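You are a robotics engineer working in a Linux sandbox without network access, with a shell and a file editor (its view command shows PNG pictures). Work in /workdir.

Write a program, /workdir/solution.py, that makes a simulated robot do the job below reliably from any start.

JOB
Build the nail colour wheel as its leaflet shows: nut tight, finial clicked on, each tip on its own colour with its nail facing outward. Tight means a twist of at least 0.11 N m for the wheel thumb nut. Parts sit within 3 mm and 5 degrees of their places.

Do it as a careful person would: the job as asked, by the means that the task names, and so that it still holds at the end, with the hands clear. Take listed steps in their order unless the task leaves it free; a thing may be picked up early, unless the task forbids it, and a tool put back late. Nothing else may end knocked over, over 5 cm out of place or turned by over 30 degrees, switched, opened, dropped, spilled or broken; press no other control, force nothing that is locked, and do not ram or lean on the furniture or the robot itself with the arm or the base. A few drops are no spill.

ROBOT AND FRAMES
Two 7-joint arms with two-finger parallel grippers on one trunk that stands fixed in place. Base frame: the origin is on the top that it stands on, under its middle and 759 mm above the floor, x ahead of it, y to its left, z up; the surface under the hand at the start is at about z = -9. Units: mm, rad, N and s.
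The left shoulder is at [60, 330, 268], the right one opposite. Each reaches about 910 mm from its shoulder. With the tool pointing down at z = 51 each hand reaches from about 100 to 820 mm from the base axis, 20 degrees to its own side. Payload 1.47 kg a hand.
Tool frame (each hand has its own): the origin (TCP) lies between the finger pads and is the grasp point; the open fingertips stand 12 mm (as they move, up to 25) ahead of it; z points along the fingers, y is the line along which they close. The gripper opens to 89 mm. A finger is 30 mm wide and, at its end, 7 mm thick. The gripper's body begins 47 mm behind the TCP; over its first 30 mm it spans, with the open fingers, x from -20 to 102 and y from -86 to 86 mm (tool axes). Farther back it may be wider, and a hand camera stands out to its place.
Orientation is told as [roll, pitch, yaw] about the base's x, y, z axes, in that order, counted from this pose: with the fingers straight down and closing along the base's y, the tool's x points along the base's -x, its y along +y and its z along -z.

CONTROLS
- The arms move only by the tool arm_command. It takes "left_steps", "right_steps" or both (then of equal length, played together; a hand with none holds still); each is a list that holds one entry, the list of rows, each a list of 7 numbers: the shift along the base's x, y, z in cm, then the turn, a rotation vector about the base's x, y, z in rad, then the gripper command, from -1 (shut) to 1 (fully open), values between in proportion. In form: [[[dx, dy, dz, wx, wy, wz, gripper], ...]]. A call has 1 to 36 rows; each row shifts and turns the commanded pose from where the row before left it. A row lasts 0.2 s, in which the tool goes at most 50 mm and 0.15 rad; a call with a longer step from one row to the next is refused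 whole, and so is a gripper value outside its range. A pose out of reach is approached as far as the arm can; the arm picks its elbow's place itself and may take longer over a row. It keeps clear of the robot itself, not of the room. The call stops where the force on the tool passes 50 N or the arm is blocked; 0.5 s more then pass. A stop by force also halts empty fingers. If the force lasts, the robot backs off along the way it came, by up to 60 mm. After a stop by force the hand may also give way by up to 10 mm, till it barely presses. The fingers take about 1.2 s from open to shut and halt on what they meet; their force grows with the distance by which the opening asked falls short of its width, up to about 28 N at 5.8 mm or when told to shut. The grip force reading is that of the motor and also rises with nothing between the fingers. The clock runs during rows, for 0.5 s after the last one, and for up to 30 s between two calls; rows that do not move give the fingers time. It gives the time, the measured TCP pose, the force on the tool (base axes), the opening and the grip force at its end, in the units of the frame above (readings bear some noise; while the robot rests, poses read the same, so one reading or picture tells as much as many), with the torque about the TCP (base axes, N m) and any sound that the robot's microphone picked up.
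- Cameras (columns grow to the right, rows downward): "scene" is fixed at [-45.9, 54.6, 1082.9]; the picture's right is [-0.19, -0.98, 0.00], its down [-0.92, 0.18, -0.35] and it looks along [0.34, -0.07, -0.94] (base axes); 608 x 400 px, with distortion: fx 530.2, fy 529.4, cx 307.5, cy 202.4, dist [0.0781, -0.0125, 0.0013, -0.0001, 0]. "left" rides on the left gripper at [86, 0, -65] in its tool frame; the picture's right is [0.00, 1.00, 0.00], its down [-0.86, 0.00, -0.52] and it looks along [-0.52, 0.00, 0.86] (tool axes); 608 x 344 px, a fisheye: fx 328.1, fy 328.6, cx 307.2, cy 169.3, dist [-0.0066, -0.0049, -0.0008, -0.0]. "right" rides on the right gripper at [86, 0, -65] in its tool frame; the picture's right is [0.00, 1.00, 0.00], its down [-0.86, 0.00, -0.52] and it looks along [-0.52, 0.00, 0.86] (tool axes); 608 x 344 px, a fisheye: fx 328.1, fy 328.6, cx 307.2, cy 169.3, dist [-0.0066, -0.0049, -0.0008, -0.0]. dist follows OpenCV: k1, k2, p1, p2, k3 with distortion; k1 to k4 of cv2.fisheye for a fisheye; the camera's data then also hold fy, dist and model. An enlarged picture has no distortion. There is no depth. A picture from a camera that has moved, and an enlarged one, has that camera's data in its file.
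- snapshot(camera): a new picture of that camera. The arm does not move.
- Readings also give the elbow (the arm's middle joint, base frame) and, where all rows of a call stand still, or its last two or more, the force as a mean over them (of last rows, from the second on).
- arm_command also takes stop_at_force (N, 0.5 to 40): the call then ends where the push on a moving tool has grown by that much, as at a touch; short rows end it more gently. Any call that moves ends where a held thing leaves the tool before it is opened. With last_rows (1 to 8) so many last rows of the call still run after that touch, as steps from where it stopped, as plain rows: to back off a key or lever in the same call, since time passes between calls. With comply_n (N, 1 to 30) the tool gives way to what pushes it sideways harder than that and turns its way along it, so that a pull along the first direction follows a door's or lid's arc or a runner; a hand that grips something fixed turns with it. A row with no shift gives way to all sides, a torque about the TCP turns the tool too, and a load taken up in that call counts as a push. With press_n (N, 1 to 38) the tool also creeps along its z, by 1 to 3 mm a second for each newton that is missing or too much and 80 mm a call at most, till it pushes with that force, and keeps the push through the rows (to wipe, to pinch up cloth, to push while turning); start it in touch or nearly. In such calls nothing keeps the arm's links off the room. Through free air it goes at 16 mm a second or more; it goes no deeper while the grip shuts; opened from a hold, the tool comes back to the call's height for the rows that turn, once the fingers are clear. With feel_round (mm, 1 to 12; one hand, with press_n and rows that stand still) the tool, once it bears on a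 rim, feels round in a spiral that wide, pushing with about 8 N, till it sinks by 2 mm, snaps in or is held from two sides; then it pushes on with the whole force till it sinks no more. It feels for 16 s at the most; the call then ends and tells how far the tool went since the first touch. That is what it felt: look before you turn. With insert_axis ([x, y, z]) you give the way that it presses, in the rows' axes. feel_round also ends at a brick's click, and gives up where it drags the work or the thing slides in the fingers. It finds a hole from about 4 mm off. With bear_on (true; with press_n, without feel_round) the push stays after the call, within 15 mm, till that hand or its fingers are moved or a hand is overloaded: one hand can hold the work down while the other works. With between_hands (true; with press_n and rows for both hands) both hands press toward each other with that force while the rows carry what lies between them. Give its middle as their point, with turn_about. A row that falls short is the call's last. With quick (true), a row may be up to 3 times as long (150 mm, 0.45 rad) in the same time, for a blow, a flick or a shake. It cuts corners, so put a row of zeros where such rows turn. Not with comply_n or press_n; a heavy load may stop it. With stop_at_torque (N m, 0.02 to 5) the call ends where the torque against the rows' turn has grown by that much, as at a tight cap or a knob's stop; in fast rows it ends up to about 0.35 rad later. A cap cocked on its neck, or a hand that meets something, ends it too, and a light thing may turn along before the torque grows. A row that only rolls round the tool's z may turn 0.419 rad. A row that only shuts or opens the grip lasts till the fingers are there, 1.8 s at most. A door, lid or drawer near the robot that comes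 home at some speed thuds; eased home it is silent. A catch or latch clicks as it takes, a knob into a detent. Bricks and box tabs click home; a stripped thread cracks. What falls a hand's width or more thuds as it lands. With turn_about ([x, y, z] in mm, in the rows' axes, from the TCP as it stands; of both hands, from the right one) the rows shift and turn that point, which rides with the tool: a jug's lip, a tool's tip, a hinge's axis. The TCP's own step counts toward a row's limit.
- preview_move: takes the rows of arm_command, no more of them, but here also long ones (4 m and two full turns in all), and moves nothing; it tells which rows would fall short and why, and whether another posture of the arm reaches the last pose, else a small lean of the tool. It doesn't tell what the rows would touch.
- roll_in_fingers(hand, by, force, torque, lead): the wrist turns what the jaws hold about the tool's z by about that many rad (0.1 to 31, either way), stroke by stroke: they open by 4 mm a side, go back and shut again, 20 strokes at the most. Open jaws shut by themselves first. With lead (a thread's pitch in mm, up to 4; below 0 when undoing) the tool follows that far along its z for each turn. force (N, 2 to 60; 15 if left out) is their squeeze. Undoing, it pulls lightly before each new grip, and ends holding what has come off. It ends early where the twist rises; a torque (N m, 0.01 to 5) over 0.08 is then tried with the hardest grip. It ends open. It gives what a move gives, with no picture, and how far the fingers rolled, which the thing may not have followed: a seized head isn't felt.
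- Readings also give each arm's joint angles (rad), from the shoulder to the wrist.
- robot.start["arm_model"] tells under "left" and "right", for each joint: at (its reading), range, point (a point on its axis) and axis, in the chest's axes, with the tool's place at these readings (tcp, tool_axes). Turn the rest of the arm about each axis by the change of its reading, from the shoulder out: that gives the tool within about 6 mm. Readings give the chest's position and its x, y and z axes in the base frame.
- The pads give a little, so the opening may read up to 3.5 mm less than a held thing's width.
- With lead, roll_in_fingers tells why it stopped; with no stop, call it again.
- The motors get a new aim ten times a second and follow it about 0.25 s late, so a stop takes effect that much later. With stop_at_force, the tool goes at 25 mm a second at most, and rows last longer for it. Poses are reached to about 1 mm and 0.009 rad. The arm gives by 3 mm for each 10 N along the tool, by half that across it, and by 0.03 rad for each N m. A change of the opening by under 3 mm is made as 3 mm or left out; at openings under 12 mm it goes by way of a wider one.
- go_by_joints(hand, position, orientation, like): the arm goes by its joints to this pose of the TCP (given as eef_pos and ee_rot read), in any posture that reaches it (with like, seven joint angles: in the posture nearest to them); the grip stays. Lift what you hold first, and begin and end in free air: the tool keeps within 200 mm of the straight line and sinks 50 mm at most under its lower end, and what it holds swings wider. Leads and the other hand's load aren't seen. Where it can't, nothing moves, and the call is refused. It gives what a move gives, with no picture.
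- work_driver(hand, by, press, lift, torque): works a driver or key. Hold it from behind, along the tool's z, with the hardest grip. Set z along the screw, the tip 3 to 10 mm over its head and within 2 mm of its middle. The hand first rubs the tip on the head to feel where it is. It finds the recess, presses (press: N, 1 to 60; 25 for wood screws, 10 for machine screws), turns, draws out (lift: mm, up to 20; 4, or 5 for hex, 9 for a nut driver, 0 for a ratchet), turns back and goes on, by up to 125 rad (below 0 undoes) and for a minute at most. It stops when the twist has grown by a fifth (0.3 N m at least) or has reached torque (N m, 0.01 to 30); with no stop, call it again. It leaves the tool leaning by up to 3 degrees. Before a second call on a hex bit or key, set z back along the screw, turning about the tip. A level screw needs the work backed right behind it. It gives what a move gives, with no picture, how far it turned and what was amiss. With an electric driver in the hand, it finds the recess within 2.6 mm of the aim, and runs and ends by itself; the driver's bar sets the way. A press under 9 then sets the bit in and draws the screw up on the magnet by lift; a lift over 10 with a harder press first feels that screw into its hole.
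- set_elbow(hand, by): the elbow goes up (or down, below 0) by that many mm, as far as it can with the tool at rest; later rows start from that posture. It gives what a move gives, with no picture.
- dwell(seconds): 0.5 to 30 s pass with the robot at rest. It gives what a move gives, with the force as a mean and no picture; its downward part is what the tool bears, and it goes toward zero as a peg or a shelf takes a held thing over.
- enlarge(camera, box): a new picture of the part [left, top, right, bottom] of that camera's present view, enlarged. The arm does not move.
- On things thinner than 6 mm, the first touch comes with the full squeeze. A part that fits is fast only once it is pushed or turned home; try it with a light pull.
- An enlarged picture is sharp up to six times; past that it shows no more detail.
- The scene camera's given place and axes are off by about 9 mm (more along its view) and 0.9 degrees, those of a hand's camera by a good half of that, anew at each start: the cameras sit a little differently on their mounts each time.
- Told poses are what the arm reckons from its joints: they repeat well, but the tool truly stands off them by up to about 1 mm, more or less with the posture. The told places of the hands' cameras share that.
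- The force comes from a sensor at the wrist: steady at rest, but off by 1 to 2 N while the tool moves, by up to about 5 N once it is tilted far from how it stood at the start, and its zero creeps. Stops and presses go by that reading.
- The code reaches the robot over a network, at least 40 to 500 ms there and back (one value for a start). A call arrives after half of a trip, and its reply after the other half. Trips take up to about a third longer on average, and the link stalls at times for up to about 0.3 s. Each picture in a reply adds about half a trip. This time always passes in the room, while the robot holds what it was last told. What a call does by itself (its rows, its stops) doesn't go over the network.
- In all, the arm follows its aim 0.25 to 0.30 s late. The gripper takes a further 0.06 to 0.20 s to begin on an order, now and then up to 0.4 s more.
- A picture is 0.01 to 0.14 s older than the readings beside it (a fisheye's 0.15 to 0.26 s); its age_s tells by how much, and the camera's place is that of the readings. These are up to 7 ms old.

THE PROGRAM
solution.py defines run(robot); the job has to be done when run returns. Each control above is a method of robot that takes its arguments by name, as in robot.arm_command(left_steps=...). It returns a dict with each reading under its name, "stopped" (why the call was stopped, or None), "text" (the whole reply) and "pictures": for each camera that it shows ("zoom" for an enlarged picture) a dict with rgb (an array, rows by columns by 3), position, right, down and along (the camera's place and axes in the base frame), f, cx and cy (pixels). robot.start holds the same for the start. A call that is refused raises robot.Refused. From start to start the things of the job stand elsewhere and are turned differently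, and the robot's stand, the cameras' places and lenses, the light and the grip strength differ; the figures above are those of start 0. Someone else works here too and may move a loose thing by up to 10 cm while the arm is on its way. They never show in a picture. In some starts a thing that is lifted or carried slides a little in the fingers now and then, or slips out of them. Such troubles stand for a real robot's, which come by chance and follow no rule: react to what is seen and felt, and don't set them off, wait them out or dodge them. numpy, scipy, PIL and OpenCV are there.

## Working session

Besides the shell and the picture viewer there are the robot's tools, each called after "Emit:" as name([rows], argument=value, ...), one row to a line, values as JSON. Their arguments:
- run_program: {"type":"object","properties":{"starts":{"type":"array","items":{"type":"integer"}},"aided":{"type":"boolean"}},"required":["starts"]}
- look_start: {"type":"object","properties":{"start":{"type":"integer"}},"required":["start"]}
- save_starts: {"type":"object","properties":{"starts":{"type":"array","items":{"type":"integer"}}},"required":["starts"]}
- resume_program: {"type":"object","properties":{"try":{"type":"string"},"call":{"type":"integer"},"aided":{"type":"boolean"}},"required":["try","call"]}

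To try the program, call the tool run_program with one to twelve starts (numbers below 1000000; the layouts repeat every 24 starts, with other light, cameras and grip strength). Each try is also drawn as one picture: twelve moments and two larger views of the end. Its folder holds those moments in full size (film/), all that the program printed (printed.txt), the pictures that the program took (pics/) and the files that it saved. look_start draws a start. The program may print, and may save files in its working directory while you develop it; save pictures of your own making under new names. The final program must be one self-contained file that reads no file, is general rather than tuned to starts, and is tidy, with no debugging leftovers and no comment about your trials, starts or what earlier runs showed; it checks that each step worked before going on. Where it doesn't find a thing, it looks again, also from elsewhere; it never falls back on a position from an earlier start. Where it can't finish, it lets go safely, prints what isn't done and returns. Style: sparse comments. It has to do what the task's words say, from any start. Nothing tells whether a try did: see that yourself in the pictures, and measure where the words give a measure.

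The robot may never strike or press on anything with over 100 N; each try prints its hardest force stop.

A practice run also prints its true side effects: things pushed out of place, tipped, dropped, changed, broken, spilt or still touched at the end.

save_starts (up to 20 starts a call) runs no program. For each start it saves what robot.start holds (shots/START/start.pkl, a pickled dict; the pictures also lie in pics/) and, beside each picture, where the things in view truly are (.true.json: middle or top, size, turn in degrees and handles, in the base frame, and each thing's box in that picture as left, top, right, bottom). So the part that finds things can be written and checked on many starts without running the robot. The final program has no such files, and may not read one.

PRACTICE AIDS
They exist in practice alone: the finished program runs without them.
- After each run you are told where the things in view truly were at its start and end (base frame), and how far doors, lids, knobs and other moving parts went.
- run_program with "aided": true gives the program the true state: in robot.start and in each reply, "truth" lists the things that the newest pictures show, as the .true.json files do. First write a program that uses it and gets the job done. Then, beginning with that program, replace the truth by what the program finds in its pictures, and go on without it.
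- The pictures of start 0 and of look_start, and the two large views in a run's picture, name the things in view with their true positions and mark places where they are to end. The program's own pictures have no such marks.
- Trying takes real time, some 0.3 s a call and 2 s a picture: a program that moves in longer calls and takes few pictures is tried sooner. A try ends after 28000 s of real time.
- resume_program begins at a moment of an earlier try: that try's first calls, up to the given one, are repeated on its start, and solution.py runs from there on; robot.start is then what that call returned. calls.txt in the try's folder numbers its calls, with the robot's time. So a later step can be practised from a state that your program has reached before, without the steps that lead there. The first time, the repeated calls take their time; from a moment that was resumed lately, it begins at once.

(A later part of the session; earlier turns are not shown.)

```bash
cd /workdir && cat dev/src/50_space.py dev/src/60_eyes.py
```

```text
# ---------------------------------------------------------------- free space

def tube(a, b, radius, step=15):
    along = unit(np.subtract(b, a, dtype=float))
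    side = unit(np.cross(along, X + 0.3 * Y + 0.1 * Z))
    heights = np.linspace(0, norm(np.subtract(b, a)), int(norm(np.subtract(b, a)) / step) + 2)
    rings = lathe([(radius, z) for z in heights], int(7 * radius / step) + 3)
    return place(frame(a, np.column_stack([side, np.cross(along, side), along])), rings.reshape(-1, 3))


# The camera mast with its bracket, and the arms' columns with their plugs.
ROBOT_PIECES = [tube((0, 0, -5), (0, 0, 110), 56), tube((15, 0, 127), (-90, 0, 500), 20),
                grid(np.linspace(-100, 86, 14), np.linspace(-28, 28, 5), [100, 130]),
                *(tube((0, y, 45), (-28, y, 45), 30) for y in (-330, 330)),
                *(tube((60, y, low), (60, y, high), radius) for y in (-330, 330)
                  for low, high, radius in ((0, 20, 62), (20, 200, 52), (200, 330, 80)))]

# Changes of the polar coordinates that count about alike.
STRIDE = np.array([0.3, 50, 50, 0.5, 0.25, 0.1])
RANDOM = np.random.default_rng(0)


def approach(tool):
    """The way out of a grasp: in the fingers' plane, between straight up and straight back."""
    return unit(unit(Z - tool[2, 1] * tool[:3, 1]) - tool[:3, 2])


class Space:
    """What is in the way: a cloud of points above a ground of known height."""

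    def __init__(self, cloud, ground):
        self.cloud, self.ground = cloud, ground
        self.tree = cKDTree(cloud)

    def clearance(self, pose, gap, load=None):
        """The least room round the hand and its load (points in the tool's frame), up to 30 mm."""
        fingers, body = finger_boxes(gap), body_boxes(gap)
        points = place(inverse(pose), self.cloud)
        points = points[(abs(points - (28, 0, -65)) < (118, 130, 125)).all(1)]
        boxes = np.concatenate([fingers, body])[:, :, None]
        room = norm(np.maximum(np.maximum(boxes[:, 0] - points, points - boxes[:, 1]), 0)).min(initial=30)
        corners = place(pose, np.vstack([box_corners(box) for box in body]))
        room = min(room, (corners[:, 2] - self.ground(corners)).min())
        if load is not None:
            room = min(room, self.tree.query(place(pose, load), distance_upper_bound=30)[0].min())
        return room

    def cost(self, arm, pose, gap, load=None, margin=2):
        """How awkward and how tight a pose is; infinite where the arm cannot take it."""
        posture = arm.posture(pose)
        if posture is None:
            return np.inf
        links = posture.links
        spine = np.concatenate([np.linspace(a, b, n) for a, b, n in zip(links, links[1:], (3, 3, 9))])
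        if self.tree.query(spine, distance_upper_bound=80)[0].min() < 58 + margin:
            return np.inf
        room = self.clearance(pose, gap, load)
        return posture.strain + 4 * ramp(room, 14, 2) ** 2 if room >= margin else np.inf

    def allows(self, arm, pose, gap, load=None, margin=12):
        return self.cost(arm, pose, gap, load, margin) < np.inf

    def aloft(self, arm, pose, gap, load):
        """Whether the hand may travel through this pose."""
        low = place(pose, np.vstack([box_corners(finger_boxes(gap)[0])] + ([] if load is None else [load])))
        return (low[:, 2] - self.ground(low)).min() > 10 and self.allows(arm, pose, gap, load)

    def is_roomy(self, arm, gap, load, pose):
        return self.clearance(pose, gap, load) >= 30 and self.aloft(arm, frame(-50 * Z) @ pose, gap, load)

    def hover(self, arm, pose, gap, load, rise=60):
        """The pose from which the hand comes in to the given one, or None."""
        for distance in range(10, 150, 10):
            above = frame(approach(pose) * distance) @ pose
            if not self.allows(arm, above, gap, None, 1):
                break
            if distance >= rise and self.aloft(arm, frame(approach(pose) * -3) @ above, gap, load):
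                return above
        return None

    def is_clear(self, arm, way, gap, load):
        poses = [arm.pose_at(way[0]), *arm.between(way, 30, 0.2)]
        return all(abs(polar[3]) < 2.9 for polar in way) and all(self.aloft(arm, p, gap, load) for p in poses[::-1])

    def routes(self, arm, start, goal, gap, load, patience):
        """Clear ways between two polar poses, as waypoints: the lowest first, then so many winding ones."""
        def raised(polar, height):
            return np.array([*polar[:2], max(polar[2], height), *polar[3:]])

        def tucked(polar, height):
            azimuth, radius, height, wrist = raised(polar, height)[:4]
            return np.array([azimuth, np.clip(radius, 300, min(620, 760 - 0.75 * height)), height, wrist, 0, 0])

        floor = max(start[2], goal[2])
        heights = [-1e3, *(floor + rise for rise in (0, 15, 35, 60, 90, 130, 190, 260, 340) if floor + rise < 440)]
        for height, (climb, tuck) in itertools.product(heights, ((500, False), (500, True), (40, True), (0, True))):
            first, last = (raised(end, min(height, end[2] + climb)) for end in (start, goal))
            way = [first, *(tucked(end, height) for end in (start, goal) if tuck), last]
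            upright = arm.between([start, first], 20) + arm.between([goal, last], 20)
            if self.is_clear(arm, way, gap, load) and all(self.allows(arm, pose, gap, load, 1) for pose in upright):
                yield [start, *way, goal]
        for _ in range(patience):
            way = self.winding_route(arm, start, goal, gap, load)
            if way is None:
                return
            yield way

    def winding_route(self, arm, start, goal, gap, load):
        """Grows clear ways from both ends until two of them meet."""
        trees = [[start]], [[goal]]
        for side in (0, 1) * 400:
            way = trees[side][int(len(trees[side]) * RANDOM.random() ** 0.5)]
            end = way[-1] + STRIDE * RANDOM.normal(size=6)
            if end[2] < 440 and self.is_clear(arm, [way[-1], end], gap, load):
                trees[side].append([*way, end])
                other = min(trees[1 - side], key=lambda w: norm((w[-1] - end) / STRIDE))
                if self.is_clear(arm, [end, other[-1]], gap, load):
                    return [*way, end, *other[::-1]][::1 - 2 * side]
        return None
# ---------------------------------------------------------------- finding things

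GOOD_FIT, DOUBTFUL_FIT = 0.38, 0.22
# The middle and the half size, in the board's frame, of the area in which the hands may go low.
WORK_AREA = np.array([(0, -150), (800, 490)])
DISCS = {'foot': (60, 16), 'wheel': (80, PLATE)}


class Scene:
    """What is known about the table, and the looking that keeps it up to date."""

    def __init__(self, robot):
        self.arms = [Arm(robot, 'left'), Arm(robot, 'right')]
        self.active = None
        self.parts = {}
        self.stack = []
        self.table = 0.0
        self.board = self.leaflet = None
        self.clutter = np.zeros((0, 3))
        self.lost_at = None
        self.searches = Counter()
        self.empty_places = []

    def missing(self):
        return [name for name in LEAFLET_ORDER if name not in self.parts]

    def loose(self):
        return [part for part in self.parts.values() if part not in self.stack]

    def on_board(self, points, margin=0.0):
        return (abs(place(inverse(self.board), points)[..., :2]) < BOARD[:2] - margin).all(-1)

    def ground(self, points):
        plates = (abs(points[..., 0] - 55) < 88) & (abs(abs(points[..., 1]) - 338) < 70)
        return np.maximum(self.table + BOARD[2] * self.on_board(points, -2), np.where(plates, 0, self.table))

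    def floor(self, parts, points):
        """How low a hand may go: over the ground, the foot and the wheel, and high over the rest of the room."""
        is_away = (abs(place(inverse(self.board), points)[..., :2] - WORK_AREA[0]) > WORK_AREA[1]).any(-1)
        heights = self.ground(points) + 270 * is_away
        for part in parts:
            if part.kind in DISCS:
                radius, top = DISCS[part.kind]
                over = norm((points - part.pose[:3, 3])[..., :2]) < radius
                heights = np.where(over, np.maximum(heights, part.pose[2, 3] + top), heights)
        return heights

    def space(self, without=()):
        gone = [*without, *(arm.held for arm in self.arms)]
        parts = [part for part in (self.leaflet, *self.parts.values()) if part not in gone]
        cloud = np.vstack([*ROBOT_PIECES, self.clutter, *(part.cloud for part in parts)])
        return Space(cloud, functools.partial(self.floor, parts))

    def rest_pose(self, arm):
        return np.array([1.4 * arm.side, 430, 370, -arm.side * np.pi / 2, LOOK_DOWN, 0])

    def use(self, arm):
        """Only one arm at a time leaves its rest."""
        if self.active not in (None, arm):
            self.travel(self.active, self.active.pose_at(self.rest_pose(self.active)))
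        self.active = arm
        if arm and arm.is_wound_up():
            self.unwind(arm)

    def unwind(self, arm):
        """Brings all joints back toward the middle of their ranges, far from everything."""
        self.travel(arm, arm.pose_at([0.3 * arm.side, 430, 400, 0, 0, 0]))
        arm.square_up()

    def arms_from(self, first):
        return sorted(self.arms, key=lambda arm: arm is not first)

    def handiest(self, point):
        return min(self.arms, key=lambda arm: max(arm.distance(point), 300) - 120 * (arm is self.active))

    def travel(self, arm, pose, patient=True):
        space, gap = self.space(), max(arm.gap, arm.opening)
        ways = space.routes(arm, arm.here(), arm.polar(pose), gap, arm.load, 12 * patient)
        way = next(filter(arm.can_follow, itertools.islice(ways, None if patient else 1)), None)
        if way is None:
            raise NoWay('no clear way for the arm')
        arm.follow(way, functools.partial(space.is_roomy, arm, gap, arm.load))

    def go_to_rest(self):
        """The first move, made high above everything."""
        for arm in self.arms:
            start = arm.here()
            arm.follow([start, np.array([*start[:2], 370, *start[3:]])])
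        for arm in sorted(self.arms, key=lambda a: -a.side * a.here()[0]):
            arm.opening = OPEN
            arm.follow([arm.here(), self.rest_pose(arm)])

    def sweep(self):
        """Pictures of the whole table from both hands, high above everything."""
        self.use(None)
        views = []
        inward = [(azimuth, 430, 360, -90, LOOK_DOWN) for azimuth in range(80, -71, -25)]
        outward = [(-50, 480, 470, -20, 0.2), (-25, 380, 480, 70, LOOK_DOWN), (10, 420, 380, 90, LOOK_DOWN),
                   (45, 450, 480, 60, 0.2)]
        for arm in self.arms:
            self.active, arm.opening = arm, OPEN
            for azimuth, radius, height, wrist, pitch in inward + outward:
                azimuth, wrist = np.radians([azimuth, wrist]) * arm.side
                arm.follow([arm.here(), np.array([azimuth, radius, height, wrist, pitch, 0])])
                views += [arm.picture((left, 0, left + 275, 275)) for left in (45, 292)]
            arm.follow([arm.here(), self.rest_pose(arm)])
        self.active = None
        return views

    def look(self, arm, point, radius, count):
        """Pictures of a point from different sides."""
        self.use(arm)
        space, load, views, options = self.space(), arm.load, [], []
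        gap = OPEN if load is None else arm.gap
        blockers = space.cloud[(norm(space.cloud - point) > radius * 0.7) & (norm(space.cloud - point) < 350)][::2]
        azimuth = arm.polar(frame(point))[0]
        asides = (-0.5, 0, 0.5) if load is None or arm.held.kind in SMALL else (-0.95, 0.95)
        for wrist, pitch, aside, distance in itertools.product(
                np.linspace(-2.6, 2.6, 11), (0, LOOK_DOWN) if load is None else (0,), asides, (210, 290, 400)):
            eye = tool_pose(point, azimuth + wrist + np.pi, pitch) @ HAND_CAMERA
            sight = eye[:3, :3] @ unit(np.array([aside, -0.15, 1]))
            eye[:3, 3] = point - sight * max(distance, distance + 2 * radius - 140)
            pose = eye @ inverse(HAND_CAMERA)
            posture = arm.posture(pose)
            if posture:
                hidden = (segment_distance(blockers, point, eye[:3, 3]) < 17).any()
                cost = distance / 150 + 5 * abs(np.arccos(-sight[2]) - 0.55) + 8 * hidden + posture.strain
                options.append((pose, arm.polar(pose), sight, cost))
        while options and len(views) < count:
            here, sights = arm.here(), [unit(point - view.eye) for view in views]
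            options.sort(key=lambda o: o[3] + norm((o[1] - here) * (1.5, 0.004, 0.004, 0.5, 1, 1))
                         + sum(12 * max(0.85 - norm(o[2] - sight), 0) for sight in sights))
            pose = options.pop(0)[0]
            with contextlib.suppress(NoWay):
                if space.aloft(arm, pose, gap, load):
                    self.travel(arm, pose, patient=False)
                    if load is None and arm.opening < OPEN:
                        arm.grip(OPEN)
                    views.append(arm.zoom(point, radius))
        return views

    def survey(self, views):
        """Finds the table, the board, the leaflet, the foot and the wheel."""
        points = calibrate_on_scene(views, [arm.camera for arm in self.arms])
        heights = points[abs(points[:, 2]) < 30, 2]
        level = max(heights[::5], key=lambda z: (abs(heights - z) < 1.5).sum())
        self.table = float(np.median(heights[abs(heights - level) < 3]))
        height = self.table + BOARD[2]
        views = [view.without(ROBOT_PIECES) for view in views]
        top = top_view(views, height)
        for kind in ('wheel', 'foot'):
            fit = large_fit(kind, views, (350, 0, height) + SHAPES[kind].middle, (650, 1150, 0), [top])
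            self.parts[kind] = Part(kind, fit.pose)
        spots = block(self.parts['foot'].pose[:3, 3] * (1, 1, 0) + height * Z, (200, 200, 0), 8)
        pose = search(SHAPES['board'], [top], spins(120, np.pi), spots, 8, cues=80)[0].pose
        self.board = refine(SHAPES['board'], pose, views, 5, (20, 20, 0.5, 1e-4, 1e-4, 0.1)).pose
        self.find_leaflet(views)
        self.find_clutter(points, top)

    def find_leaflet(self, views):
        shape, fits = SHAPES['leaflet'], []
        for side in (self.board, self.board @ turn(Z * np.pi)):
            spots = place(side, block((0, 170, -BOARD[2]) + shape.middle, (180, 90, 0), 9))
            near = [view for view in views if view.shows(place(side, shape.cloud + 170 * Y)).mean() > 0.1]
            if near:
                rough = search(shape, near, spins(17, 1.0, side), spots, 2.5, keep=4, cues=100, slack=5)
                fits += [refine(shape, fit.pose, near, 5, (20, 20, 1, 1e-4, 1e-4, 0.1)) for fit in rough]
        self.leaflet = Part('leaflet', best(fits).pose)
        if place(inverse(self.board), self.leaflet.middle)[1] < 0:
            self.board = self.board @ turn(Z * np.pi)

    def find_clutter(self, points, top):
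        """Things beside the board that are tall, or wide and coloured."""
        tall = points[points[:, 2] > self.table + 65]
        tall = tall[cKDTree(tall).query_ball_point(tall, 20, return_length=True) >= 8]
        wide = block((350, 0, self.table + 30), (690, 1190, 0), 12)
        wide = wide[sample(widely_coloured(top, 2.0), top.project(wide)) > 0]
        found = np.vstack([tall, wide])
        known = self.space().tree.query(found)[0] < 45
        self.clutter = found[~known & ~self.on_board(found)]

    def blobs(self, views, centre, reach):
        """Places where something small stands out in all the pictures."""
        x, y = (np.arange(-r, r, 4) for r in reach)
        heights = self.table + np.arange(8, 50, 8)
        points = place(centre, grid(x, y, [0]))[:, None] * (1, 1, 0) + heights[:, None] * Z
        points = points.reshape(len(x), -1, 3)
        total, count = np.zeros(points.shape[:2]), np.zeros(points.shape[:2])
        for view in views:
            view = view.reduced((view.eye[2] - self.table) / view.f / 1.5)
            pixels, change = view.project(points), standing_out(view, self.table)
            shown = sample(cv2.erode(view.open, disc(5)), pixels)
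            total += np.sqrt(sample(change, pixels)) * shown
            count += shown
        scores = (total / (count + 0.7)).reshape(len(x), len(y), -1).max(2)
        points = points[:, ::len(heights)] * (1, 1, 0) + (self.table + 22) * Z
        scores *= self.floor((), points) < self.table + 50
        peaks = (scores == ndimage.maximum_filter(scores, footprint=disc(7))) & (scores > 0.35)
        return points[peaks][np.argsort(-scores[peaks])[:60]]

    def candidates(self, views, points):
        """The places near these points at which something looks like a small part, the likeliest first."""
        found, levels = [], (self.ground, self.space().ground)
        for point in points:
            near = sorted((view for view in views if view.shows(point)), key=lambda view: norm(view.eye - point))[:4]
            for kind in likely_kinds(near, point) if near else ():
                score, pose = rough_fit(kind, near, point)
                cloud, middle = place(pose, SHAPES[kind].cloud), place(pose, SHAPES[kind].middle)
                afloat = ramp(min(abs((cloud[:, 2] - level(cloud)).min()) for level in levels), 4, 12)
                in_vain = sum(norm(middle - other) < 12 for other in self.empty_places)
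                found.append((score * min(1, 0.7 * len(near)) * (1 - 0.4 * afloat) * 0.5 ** in_vain, middle))
        found = [point for score, point in sorted(found, key=lambda pair: -pair[0]) if score > 0.15]
        return [point for k, point in enumerate(found) if all(norm(point - other) > 16 for other in found[:k])]

    def follow_up(self, views, points):
        """Looks closely at whatever might be a missing part."""
        points, count = self.candidates(views, points), len(self.missing())
        points[:count] = sorted(points[:count], key=lambda point: point[1])
        for point in points[:count + 3]:
            is_new = all(norm(part.middle - point) > 16 for part in self.parts.values())
            if self.missing() and is_new and not self.examine(self.handiest(point), point):
                self.empty_places.append(point)

    def hunt(self, views, centre, reach):
        """Looks for the missing parts on the open table."""
        for kind in DISCS.keys() & self.missing():
            point = centre[:3, 3] * (1, 1, 0) + (self.table + BOARD[2]) * Z + SHAPES[kind].middle
            point = place(large_fit(kind, views, point, (*reach, 0)).pose, SHAPES[kind].middle)
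            self.examine(self.handiest(point), point, kind)
        if self.missing():
            known = [solid for part in (self.leaflet, *self.parts.values()) for solid in part.solids()]
            views = [view.without(known + ROBOT_PIECES) for view in views]
            self.follow_up(views, self.blobs(views, centre, reach))

    def hunt_round(self, point):
        point = point * (1, 1, 0)
        views = self.close_ups(self.handiest(point), point, 180, 3)
        if views:
            self.hunt(views, frame(point), (170, 170))

    def hunt_everywhere(self, views=None):
        views = views or self.sweep()
        for _ in range(3):
            self.hunt(views, self.board, (700, 340))

    def comb(self, point, reach):
        """Looks for the outlines of the missing parts in a place where they do not stand out."""
        views = self.close_ups(self.handiest(point), point, reach + 25, 4)
        known = [part.cloud for part in self.parts.values() if part.kind in SMALL and part.kind != 'collar']
        views = [view.without(known) for view in self.unhidden(views, point)]
        shapes = {rough_shape(Part(name, None).kind) for name in self.missing() if name not in DISCS and views}
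        spots = block(point, (reach, reach, 9), 3)
        self.follow_up(views, [place(pose, shape.middle) for shape in shapes
                               for _, pose in search(shape, views, leanings([0, 90], 24), spots, 1.5, 10, 30)])

    def seek(self):
        """Looks for the missing parts: where one was lost, on and under the wheel, then all over the table."""
        near, self.lost_at = self.lost_at, None
        searches = [] if near is None else [(self.hunt_round, near)]
        for part in filter(None, map(self.parts.get, ('wheel', 'foot'))):
            if part not in self.stack[:-2] or part.kind == 'wheel':
                searches.append((self.comb, place(part.pose, (DISCS[part.kind][1] + 17) * Z), 84))
        if self.parts.get('wheel') in self.stack:
            searches += [(self.comb, spot, 48) for spot in place(self.parts['foot'].pose, lathe([(85, 12)], 6)[0])]
        searches.append((self.hunt_everywhere,))
        searches += [(self.hunt_round, spot) for spot in place(self.board, grid(range(-450, 451, 300), [-160, 130], [0]))]
        self.searches.update(self.missing())
        for method, *arguments in searches:
            if any(self.searches[name] <= 2 for name in self.missing()):
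                method(*arguments)

    def unhidden(self, views, point):
        """The pictures without the things that stand in front of a point."""
        def hides(solid, eye):
            nearest = solid[segment_distance(solid, eye, 2 * point - eye).argmin()]
            return (nearest - point) @ unit(eye - point) > 10

        others = [part for part in self.parts.values() if norm(part.middle - point) > 16]
        solids = ROBOT_PIECES + [solid for part in others for solid in part.solids()]
        return [view.without(solid for solid in solids if hides(solid, view.eye)) for view in views]

    def close_ups(self, arm, point, radius, count):
        for eyes in self.arms_from(arm):
            views = self.look(eyes, point, radius, count)
            if len(views) > 1:
                return views
        return []

    def examine(self, arm, point, expected=None, count=3):
        """Looks closely at a place; returns the part that is there, or None."""
        views = self.close_ups(arm, point, SHAPES[expected or 'tip'].radius + 16, count)
        if not views:
            return None
        if expected in DISCS:
            fits = {expected: large_fit(expected, views, point, (25, 25, 5))}
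        else:
            views = self.unhidden(views, point)
            kinds = [expected] if expected else likely_kinds(views, point)
            fits = {kind: close_fit(kind, views, point, 12) for kind in kinds if self.parts.get(kind) not in self.stack}
        kind = max(fits, key=lambda k: fits[k].score, default=None)
        if kind is None or fits[kind].score < DOUBTFUL_FIT:
            return None
        if fits[kind].score < GOOD_FIT:
            return self.examine(arm, place(fits[kind].pose, SHAPES[kind].middle), kind, 5) if count < 5 else None
        name = self.shade_of(fits[kind].pose, views) if kind == 'tip' else kind
        part = self.parts.setdefault(name, Part(name, None))
        part.pose = fits[kind].pose
        del self.searches[name]
        return part

    def shade_of(self, pose, views):
        """A tip's colour; one that is known to be elsewhere needs clearer evidence."""
        misfits = shade_misfits(pose, views)
        for part in self.parts.values():
            if part.kind == 'tip' and norm(part.pose[:3, 3] - pose[:3, 3]) > 15:
                misfits[part.name] += np.inf if part in self.stack else 0.5
        return min(misfits, key=misfits.get)

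    def lose(self, part, near):
        self.parts.pop(part.name, None)
        self.lost_at = near

    def locate(self, arm, part):
        """Measures a part afresh."""
        if self.examine(arm, part.middle, part.kind) is not part:
            self.lose(part, part.middle)
            raise Trouble(f'the {part.kind} is no longer in its place')
```

```bash
cd /workdir && cat dev/src/70_plan.py dev/src/80_hands.py
```

```text
# ---------------------------------------------------------------- choosing grasps and places

# A part's width, the height at which it is taken, the heights between which the pads bite,
# and the height that the pads must stay above when it is to stand.
Grip = namedtuple('Grip', 'width height low high floor')
GRIPS = {'foot': Grip(8, 59, 52, 66, 18), 'collar': Grip(24, 24, 3, 29, 1), 'wheel': Grip(32, 14.5, 8, 21, 7),
         'nut': Grip(25.3, 10, 5.5, 14.5, 0), 'finial': Grip(25.2, 19, 19.5, 21.5, 1),
         'tip': Grip(18, 14.5, 4, 17.5, 0)}
SPARE = 10.0
# What carries each part on the post, at what height, and how much higher it sits until it is made fast.
SEATS = {'collar': ('foot', 16, 0), 'wheel': ('foot', 46, 0), 'nut': ('wheel', 22, 7), 'finial': ('wheel', 38, 2)}
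# How high a part is held over its seat for aiming, and over any other place.
AIMING_RISE = {'collar': 100, 'wheel': 70, 'nut': 50, 'finial': 50, 'tip': 60}
CARRYING_RISE = 30
EASY_REACH = 440
BERTH = 108
Move = namedtuple('Move', 'cost grasp goal')


@functools.lru_cache
def pad_ends(width):
    outline = [(0, 0), (12, 0), (14.8, 1.2), (16, 4), (16, 12)]
    return np.vstack([grid([-x, x], np.outer([-1, 1], [gap / 2, gap / 2 + 7.5]).ravel(), [fingertip(gap) - back])
                      for x, back in outline for gap in (width, width + SPARE)])


def is_endwise(grasp):
    """A grasp is the tool's pose in the part's frame."""
    return abs(grasp[2, 1]) > 0.7


def span(part, grasp):
    return 2 * part.shape.middle[2] if is_endwise(grasp) else GRIPS[part.kind].width


def bite(part, grasp):
    """How far the pads reach over the part."""
    grip = GRIPS[part.kind]
    x, _, z = place(inverse(grasp), np.outer(np.linspace(grip.low, grip.high, 7), Z)).T
    flat_ends = is_endwise(grasp) and part.kind != 'tip'
    return np.minimum(16 - abs(x), fingertip(span(part, grasp)) - z).max() + 3 * flat_ends


def lean_of(tool):
    return np.pi - tilt_of(tool)


def lean_cost(lean):
    return 3 * abs(lean) + lean ** 2


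def side_grasps(part, degrees, to_stand=True):
    """For each of these angles to the part's axis, the grasps from all round it."""
    grip, families = GRIPS[part.kind], []
    for angle in np.radians(degrees):
        height = grip.height if abs(angle) < 0.4 else (grip.low + grip.high) / 2
        grasp = frame(height * Z) @ turn(Y * angle) @ POINT_DOWN @ frame((7 - fingertip(grip.width)) * Z)
        grasp[2, 3] += to_stand * max(0, grip.floor - place(grasp, pad_ends(grip.width))[:, 2].min())
        families.append([turn(Z * (spin + bearing(part.pose[2]))) @ grasp for spin in around(48)])
    return families


def end_grasps(part):
    """Grasps on the two ends of a lying part."""
    depth = 7 - fingertip(2 * part.shape.middle[2])
    return [[frame(part.shape.middle) @ turn(Z * (spin + bearing(part.pose[2]))) @ turn(Y * np.pi / 2)
             @ POINT_DOWN @ turn(Z * twist) @ frame((shift, 0, depth))
             for spin in np.linspace(-1, 1, 11) for shift in (-10, -5, 0, 5, 10)] for twist in (-np.pi / 2, np.pi / 2)]


def cheapest(moves):
    return sorted((move for move in moves if move.cost < np.inf), key=lambda move: move.cost)


class Planner(Scene):
    def __init__(self, robot):
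        super().__init__(robot)
        self.builder = self.site = None
        self.tried = []
        self.stubborn = set()

    def seat(self, part):
        """Where a part belongs on what has been built so far."""
        if part.kind == 'tip':
            spin = around(10)[list(SHADES).index(part.name)]
            return self.parts['wheel'].pose @ turn(Z * spin) @ frame((PEG_RING, 0, PLATE))
        carrier, height, _ = SEATS[part.kind]
        return self.parts[carrier].pose @ frame(height * Z)

    def rated(self, arm, part, grasp, space, patient):
        """The grasp, drawn back till the pads are off the ground, with its cost."""
        tool, width = part.pose @ grasp, span(part, grasp)
        if lean_of(tool) > 1.2:
            return Move(np.inf, grasp, None)
        pads, up = place(tool, pad_ends(width)), Z - tool[2, 1] * tool[:3, 1]
        tool[:3, 3] += up / up[2] * max(0, (space.ground(pads) - pads[:, 2]).max() + 1.2)
        grasp = inverse(part.pose) @ tool
        depth = bite(part, grasp)
        cost = space.cost(arm, tool, width + SPARE) if depth > (2 if patient else 3.5) else np.inf
        repeats = sum(is_near(tool, other, 10, 0.3) for other in self.tried)
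        return Move(cost + lean_cost(lean_of(tool)) + 4 * ramp(depth, 6, 2) + 3 * repeats, grasp, None)

    def moves(self, arm, part, families, keep, goals, patient=False):
        """The best grasps of each family with their best goals; `goals` gives a grasp's goals and their costs."""
        space, found = self.space([part]), []
        for family in families:
            for cost, grasp, _ in cheapest(self.rated(arm, part, g, space, patient) for g in family)[:keep]:
                gap = span(part, grasp) + SPARE
                found += cheapest(Move(cost + extra + space.cost(arm, goal @ grasp, gap), grasp, goal)
                                  for goal, extra in goals(grasp))[:2]
        return cheapest(found)

    def mounting_moves(self, arm, part, patient):
        if tilt_of(part.pose) > 0.3:
            return []
        goals = [(self.seat(part) @ turn(Z * spin), 0) for spin in around(1 if part.kind == 'tip' else 16)]
        return self.moves(arm, part, side_grasps(part, (0, -10, 10, -20, 20)), 48 if part.kind == 'tip' else 5,
                          lambda grasp: goals, patient)

    def standing_moves(self, arm, part, patient):
        degrees = np.arange(-67.5, 68, 7.5) if part.kind in SMALL else np.arange(-30, 31, 10)
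        goals = functools.partial(self.parked, part, self.free_spots(arm, part), False)
        return self.moves(arm, part, side_grasps(part, degrees), 2, goals, patient)

    def lying_moves(self, arm, part, patient):
        """Moves that lay a part down where it is easier to take."""
        if part.kind not in SMALL or tilt_of(part.pose) < 0.6:
            return []
        families = side_grasps(part, np.arange(-180, 180, 15), to_stand=False)
        if part.kind != 'tip' or patient:
            families += end_grasps(part)
        goals = functools.partial(self.parked, part, self.free_spots(arm, part), True)
        return self.moves(arm, part, families, 2, goals, patient)

    def parked(self, part, spots, lying, grasp):
        """Poses, with their costs, in which a part so grasped can be set on the spots."""
        rest = 1.38 if part.kind == 'finial' else np.pi / 2
        for tilt in (-rest, rest) if lying else (0,):
            up = place(turn((X if is_endwise(grasp) else Y) * tilt), grasp[2, :3])
            for yaw in around(12) if up[2] < -np.cos(1.2) else ():
                tool = tool_pose((0, 0, 0), yaw, np.arcsin(up[0]), np.arctan2(up[1], -up[2]))
                pose = tool @ inverse(grasp)
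                lowest = np.vstack([place(pose, part.shape.cloud), place(tool, pad_ends(span(part, grasp)))])[:, 2].min()
                origin = np.array([*place(pose, part.shape.middle)[:2], lowest])
                for spot, cost in spots:
                    inward = pose[:3, 2] @ unit((self.builder.shoulder - spot) * (1, 1, 0))
                    yield frame(spot - origin) @ pose, cost + lean_cost(lean_of(tool)) + 3 * ramp(inward, -0.3, 1)

    def level_spots(self, radius):
        """Places on or beside the board where a disc of this radius lies flat."""
        spots = place(self.board, block((0, 0, 0), BOARD * (1, 1, 0) + (0, 80, 0), 10))
        heights = self.ground(spots[:, None] + lathe([(radius, 0)], 16)[0])
        spots[:, 2] = heights[:, 0]
        return spots[(np.ptp(heights, axis=1) == 0) & (heights[:, 0] != 0)]

    def in_the_way(self, points, site, radius, berth):
        """Whether things of this radius lie where the foot has yet to pass, or within a berth round the site."""
        start = self.parts['foot'].middle if 'foot' in self.parts else site
        passed = segment_distance(points[:, :2], start[:2] + 0.01, site[:2]) < 68 + radius
        return passed | (norm((points - site)[:, :2]) < berth + radius)

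    def crowd(self, site):
        """The parts that would be hard to take beside a wheel built here; lying ones need more room."""
        berths = {part: 0 if part.kind == 'wheel' else BERTH if tilt_of(part.pose) < 0.3 else BERTH + 60
                  for part in self.loose() if part.kind != 'foot'}
        return [part for part, berth in berths.items() if self.in_the_way(part.cloud, site, 0, berth).any()]

    def free_spots(self, arm, part, count=8):
        """Roomy places within reach of this arm and the building arm, with their costs."""
        radius = part.shape.radius
        spots = self.level_spots(radius + 4)
        others = self.space([part]).cloud
        room = cKDTree(others[others[:, 2] < 140, :2]).query(spots[:, :2])[0] - radius
        elbow_room = cKDTree(others[abs(others[:, 2] - 200) < 70, :2]).query(spots[:, :2])[0]
        own, builders = (abs(a.distance(spots) - EASY_REACH) for a in (arm, self.builder))
        costs = (norm(spots - part.middle) / 300 + 3 * ramp(room, 70, 15) + 1.5 * ~self.on_board(spots)
                 + 2 * ramp(builders, 100, 230) + 2 * ramp(own, 100, 300) + 3 * ramp(elbow_room, 170, 60))
        usable = ((room > 15) & (builders < 240) & (own < 360) & (norm(spots - part.middle) > 40)
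                  & ~self.in_the_way(spots, self.site, radius + 8, 0 if part.kind == 'wheel' else BERTH))
        chosen = []
        for k in sorted(np.flatnonzero(usable), key=costs.__getitem__):
            if len(chosen) < count and all(norm(spots[k] - spot) > 50 for spot, _ in chosen):
                chosen.append((spots[k], costs[k]))
        return chosen

    def can_build(self, arm, site, space):
        """Whether the arm can turn the nut and reach every peg of a wheel built here."""
        nut = [arm.pose_at([*arm.polar(frame(site + 95 * Z))[:3], wrist, 0, 0]) for wrist in np.linspace(-2.7, 2.7, 9)]
        pegs = [[tool_pose(site + place(turn(Z * spin), (PEG_RING, 0, 84)), spin + side) for side in (-1.57, 1.57)]
                for spin in around(10)]
        return (abs(arm.distance(site) - EASY_REACH) < 165 and arm.side * arm.polar(frame(site))[0] > -1.0
                and all(space.allows(arm, pose, 40) for pose in nut)
                and all(any(space.allows(arm, pose, 28) for pose in poses) for poses in pegs))

    def choose_site(self):
        """Where to build, and with which arm: where the foot stands if that will do, else close by."""
        foot, space = self.parts['foot'], self.space(self.parts.values())
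        here, spots = foot.pose[:3, 3], self.level_spots(62)

        def effort(spot):
            awkward = min(abs(arm.distance(spot) - EASY_REACH) for arm in self.arms)
            clearing = [2000 if part.name in self.stubborn else 400 if part.kind == 'wheel' else 70
                        for part in self.crowd(spot)]
            return norm(spot - here) + sum(clearing) + 2 * max(0, awkward - 130)

        sites = sorted(spots[self.on_board(spots) & (space.tree.query(spots + 40 * Z)[0] > 95)], key=effort)
        is_level = tilt_of(foot.pose) < 0.035 and np.ptp(self.ground(here + lathe([(40, 0)])[0])) == 0
        if is_level and effort(here) < 2000:
            sites.insert(0, here)
        for site in sites:
            for arm in sorted(self.arms, key=lambda a: abs(a.distance(site) - EASY_REACH)):
                if self.can_build(arm, site, space):
                    self.builder, self.site = arm, site
                    return
        raise Trouble('there is no place to build within reach')

    def is_workable(self, arm, part, move, rise=CARRYING_RISE, patient=False):
        """Whether the whole carry has a clear way that the arm can follow."""
        self.use(arm)
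        space, gap = self.space([part]), span(part, move.grasp) + SPARE
        load = place(inverse(move.grasp), part.shape.cloud)
        start, end = part.pose @ move.grasp, move.goal @ move.grasp
        hovers = [space.hover(arm, start, gap, None), space.hover(arm, start, gap, load, CARRYING_RISE),
                  space.hover(arm, end, gap, load, rise)]
        if any(pose is None for pose in hovers):
            return False
        before, after, over = map(arm.polar, hovers)
        coming = next(self.space().routes(arm, arm.here(), before, gap, None, patient), None)
        going = coming and next(space.routes(arm, after, over, gap, load, patient), None)
        return bool(going) and arm.can_follow([*coming, arm.polar(start), *going, arm.polar(end)])
# ---------------------------------------------------------------- handling the parts

class Handler(Planner):
    def __init__(self, robot):
        super().__init__(robot)
        self.measured = set()

    def anchor(self):
        return self.parts['wheel' if self.parts.get('wheel') in self.stack else 'foot']

    def shift_stack(self, change):
        for part in self.stack:
            part.pose = change @ part.pose
        self.site = self.stack[0].pose[:3, 3]

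    def fit_stack(self, views, spread=FREE, camera=None):
        """Brings what is built up to date from these pictures; False if they do not show it there."""
        anchor = self.anchor()
        shape, above = anchor.shape, self.stack[self.stack.index(anchor) + 1:]
        spins = (0, -0.21, 0.21) if anchor.kind == 'wheel' else (0,)
        pose = best(refine(shape, anchor.pose @ turn(Z * spin), views, 4, spread) for spin in spins).pose
        if anchor.kind == 'wheel':
            pose = min((pose @ turn(Z * spin) for spin in around(10)), key=lambda p: wheel_misfit(p, views))
        views = [view.without(place(pose @ inverse(anchor.pose), part.cloud) for part in above) for view in views]
        score, pose = refine(shape, pose, views, 1.5, spread)
        if score < 0.3:
            return False
        if camera:
            pose = refine(shape, pose, views, 1.0, spread, camera).pose
        self.shift_stack(pose @ inverse(anchor.pose))
        return True

    def measure_stack(self, arm, count=3, camera=None):
        anchor = self.anchor()
        if self.fit_stack(self.look(arm, anchor.middle, 92, count), camera=camera):
            return
        if self.stack == [anchor]:
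            self.stack.clear()
            raise Trouble('the foot has moved')
        views = self.look(arm, anchor.middle, 180, 3)
        if views:
            score, pose = large_fit(anchor.kind, views, anchor.middle, (130, 130, 0))
            if score > 0.25:
                self.shift_stack(pose @ inverse(anchor.pose))
        if not self.fit_stack(self.look(arm, anchor.middle, 92, count), camera=camera):
            raise Trouble(f'the {anchor.kind} is not to be seen')

    def get_bearings(self, arm):
        """Each arm trues its camera on the foot or the wheel before it works on them."""
        if (arm, self.anchor()) not in self.measured:
            self.measure_stack(arm, 7, arm.camera)
            self.measured.add((arm, self.anchor()))

    def pick(self, arm, part, grasp):
        width, tool = span(part, grasp), part.pose @ grasp
        self.tried.append(tool)
        above = self.space([part]).hover(arm, tool, width + SPARE, None)
        if above is None:
            raise NoWay(f'there is no room over the {part.kind}')
        arm.grip(width + SPARE)
        self.travel(arm, above)
        views = self.unhidden([arm.zoom(part.middle, part.shape.radius + 8)], part.middle)
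        score, pose = refine(part.shape, part.pose, views, 1.5, (2, 2, 0.05, 1e-4, 1e-4, 0.01))
        if score < 0.25 or norm(pose[:3, 3] - part.pose[:3, 3]) > 2.5:
            raise Trouble(f'the {part.kind} has moved')
        arm.move(frame(approach(tool) * 5) @ tool, stop_at_force=5)
        if arm.move(tool, step=2, stop_at_force=4):
            arm.move(frame(approach(tool)) @ arm.aim)
        if norm(arm.pose[:3, 3] - tool[:3, 3]) > 4:
            raise Trouble(f'the fingers met something on their way to the {part.kind}')
        arm.grip(0)
        if abs(arm.gap - width + 0.5) > 2.5:
            arm.grip(max(arm.gap, width) + SPARE)
            raise Trouble(f'the fingers missed the {part.kind}')
        hold = inverse(arm.pose) @ part.pose
        pivot = place(hold, part.shape.middle)
        squared = turn(np.cross(hold[:3, 2], unit(hold[:3, 2] * (Y if is_endwise(grasp) else X + Z))))
        arm.held, arm.hold = part, frame(pivot * (1, 0, 1)) @ squared @ frame(-pivot) @ hold

    def withdraw(self, arm):
        """Backs out to where the hand and its load are free to travel."""
        above = self.space().hover(arm, arm.aim, arm.gap, arm.load, CARRYING_RISE)
        if arm.move(frame(approach(arm.aim) * 70) @ arm.aim if above is None else above, step=12):
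            raise Trouble(arm.reply['stopped'])

    def check_hold(self, arm):
        """Measures how the held part sits in the fingers."""
        part = arm.held
        if abs(arm.gap - span(part, arm.grasp) + 0.5) > 3:
            raise Trouble(f'the {part.kind} has slipped')
        middle = place(arm.hold, part.shape.middle)
        view = arm.zoom(place(arm.pose, middle), part.shape.radius + 10, between_fingers=True)
        view.told = inverse(arm.pose) @ view.told
        spread = (2, 0.5, 2, 0.003, 0.1, 0.02)
        fit = refine(part.shape, arm.hold, [view], 1.5, spread)
        if fit.score < 0.5:
            turns = [turn(Y * tilt) @ frame(axes=arm.hold[:3, :3]) for tilt in np.linspace(-0.6, 0.6, 13)]
            rough = search(part.shape, [view], turns, block(middle, (12, 0, 15), 1.0), 0.8, keep=4, cues=80)
            fit = best([fit, *(refine(part.shape, pose, [view], 1.0, spread) for _, pose in rough)])
        if fit.score < 0.3:
            raise Trouble(f'the {part.kind} does not sit right in the fingers')
        slide, sight = place(fit.pose, part.shape.middle) - middle, unit(middle - HAND_CAMERA[:3, 3])
        if norm(slide - 0.6 * (slide @ sight) * sight) > 1.4 or norm(rotation_between(arm.hold, fit.pose)) > 0.075:
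            arm.hold = fit.pose

    def set_down(self, arm, goal):
        part, tool = arm.held, goal @ arm.grasp
        if not arm.move(frame(5 * Z) @ tool, stop_at_force=5):
            arm.move(frame(-4 * Z) @ tool, step=1.5, stop_at_force=3.5)
        if abs(lean_of(tool)) > 0.2:
            arm.move(frame(0.8 * Z) @ arm.aim)
        self.release(arm)

    def release(self, arm):
        part, arm.held = arm.held, None
        part.pose = arm.pose @ arm.hold
        arm.grip(span(part, arm.grasp) + SPARE)
        self.withdraw(arm)

    def carry(self, arm, goal, rise):
        space, gap = self.space(), span(arm.held, arm.grasp) + SPARE
        tool = goal @ arm.grasp
        above = space.hover(arm, tool, gap, arm.load, rise)
        if above is None or not space.allows(arm, tool, gap, None, 0.5):
            raise NoWay(f'there is no room to put the {arm.held.kind}')
        self.travel(arm, above)

    def park(self, arm, goal):
        self.carry(arm, goal, CARRYING_RISE)
        self.set_down(arm, goal)

    def aim_at_seat(self, arm, spin):
        """Brings the held part over its seat, by pictures of both; returns the seat."""
        part = arm.held
        for _ in range(4):
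            seat = self.seat(part) @ spin
            planned = seat @ arm.grasp
            self.carry(arm, seat, AIMING_RISE[part.kind])
            self.check_hold(arm)
            held = [place(arm.pose, arm.load)]
            if part.kind != 'wheel':
                view = arm.zoom(self.anchor().middle, 90).without(held)
                if not self.fit_stack([view], (5, 5, 1e-3, 1e-5, 1e-5, 0.3)):
                    self.measure_stack(arm)
                    continue
            seat = self.seat(part) @ spin
            if part.kind in ('collar', 'nut', 'finial'):
                foot = self.parts['foot'].pose
                view = arm.zoom(place(foot, 90 * Z), 20).without(held)
                score, post = refine(SHAPES['post'], foot, [view], 0.8, (1, 1, 1e-3, 1e-5, 1e-5, 1e-5))
                if score > GOOD_FIT:
                    seat = post @ inverse(foot) @ seat
            if norm((seat @ arm.grasp - planned)[:3, 3]) < 4:
                return seat
        raise Trouble(f'the {part.kind} could not be lined up')

    def mount(self, arm, goal):
        """Lowers the held part on to the post or its peg, feeling for the way in if it catches."""
        part = arm.held
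        spin = inverse(self.seat(part)) @ goal
        if part.kind == 'wheel':
            self.confirm_foot(arm)
        seat = self.aim_at_seat(arm, spin)
        tool = seat @ arm.grasp
        proud = SEATS[part.kind][2] if part.kind in SEATS else 0
        entry = PEG_HEIGHT if part.kind == 'tip' else self.parts['foot'].pose[2, 3] + POST_HEIGHT - seat[2, 3]
        if arm.move(frame((entry + 3) * Z) @ tool, stop_at_force=5):
            raise Trouble(f'the {part.kind} met something on its way')
        tried = [tool[:2, 3].copy()]
        for attempt in range(10):
            if attempt % 2:
                height = arm.pose[2, 3]
                arm.play([arm.aim], press_n=9, feel_round=3, insert_axis=[0, 0, -1])
                tried = [arm.pose[:2, 3]] + (tried if arm.pose[2, 3] > height - 3 else [])
            else:
                tool[:2, 3] = np.mean(tried, axis=0)
                arm.move(frame((*tool[:2, 3], arm.pose[2, 3] + 1), tool[:3, :3]))
                arm.move(frame((proud - 3) * Z) @ tool, step=2, stop_at_force=6)
            if arm.pose[2, 3] - tool[2, 3] < proud + 2.5:
                return self.release(arm)
        raise Trouble(f'the {part.kind} did not go on')

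    def confirm_foot(self, arm):
        """The held wheel hides the foot from above, so it is checked from the side."""
        foot = self.parts['foot']
        score, pose = refine(foot.shape, foot.pose, self.look(arm, foot.middle, 80, 1), 2, (5, 5, 1e-3, 1e-5, 1e-5, 1e-5))
        if score < 0.25 or norm(pose[:3, 3] - foot.pose[:3, 3]) > 2.5:
            self.measure_stack(arm)

    def try_plan(self, arm, part, plan, patient):
        """Makes the best of the plan's moves; False if none is workable."""
        mounting = plan == self.mounting_moves
        if mounting:
            self.get_bearings(arm)
        self.locate(arm, part)
        for move in plan(arm, part, patient)[:16]:
            if self.is_workable(arm, part, move, AIMING_RISE[part.kind] if mounting else CARRYING_RISE, patient):
                self.pick(arm, part, move.grasp)
                self.withdraw(arm)
                (self.mount if mounting else self.park)(arm, move.goal)
                self.locate(arm, part)
                return True
        return False

    def shift_part(self, part, onto_stack):
        """Makes one move with a part: on to its seat if that is wanted and possible, else to a better place."""
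        plans = [self.mounting_moves] * onto_stack + [self.standing_moves, self.lying_moves]
        for patient, plan in itertools.product((False, True), plans):
            costs = {arm: move.cost + 3 * (arm is not self.builder)
                     for arm in self.arms for move in plan(arm, part, patient)[:1]}
            if any(self.try_plan(arm, part, plan, patient) for arm in sorted(costs, key=costs.get)):
                return
        self.stubborn.add(part.name)
        for other in sorted(self.loose(), key=lambda p: norm(p.middle - part.middle)):
            if other.kind in SMALL and other.name not in self.stubborn and norm(other.middle - part.middle) < 100:
                return self.shift_part(other, onto_stack=False)
        raise NoWay(f'the {part.kind} cannot be reached')

    def recover(self):
        """Gets the working hand free, empty and into an easy posture."""
        arm = self.active
        if arm is None:
            return
        arm.play([])
        part = arm.held
        if part and arm.gap < 0.4 * span(part, arm.grasp):
            arm.held = None
            self.lose(part, arm.pose[:3, 3])
        if not self.space().aloft(arm, arm.aim, arm.gap, arm.load):
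            self.withdraw(arm)
        if arm.held:
            self.put_aside(arm)

    def put_aside(self, arm):
        part, grasp, space, spots = arm.held, arm.grasp, self.space(), self.free_spots(arm, arm.held)
        goals = [(cost + 5 * tilt_of(goal) + space.cost(arm, goal @ grasp, arm.gap + SPARE), goal)
                 for lying in (False, True) for goal, cost in self.parked(part, spots, lying, grasp)]
        for goal in [goal for _, goal in sorted(goals, key=lambda pair: pair[0])[:20]] + [part.pose]:
            with contextlib.suppress(NoWay):
                return self.park(arm, goal)
        raise Trouble(f'there is nowhere to put the {part.kind}')
```

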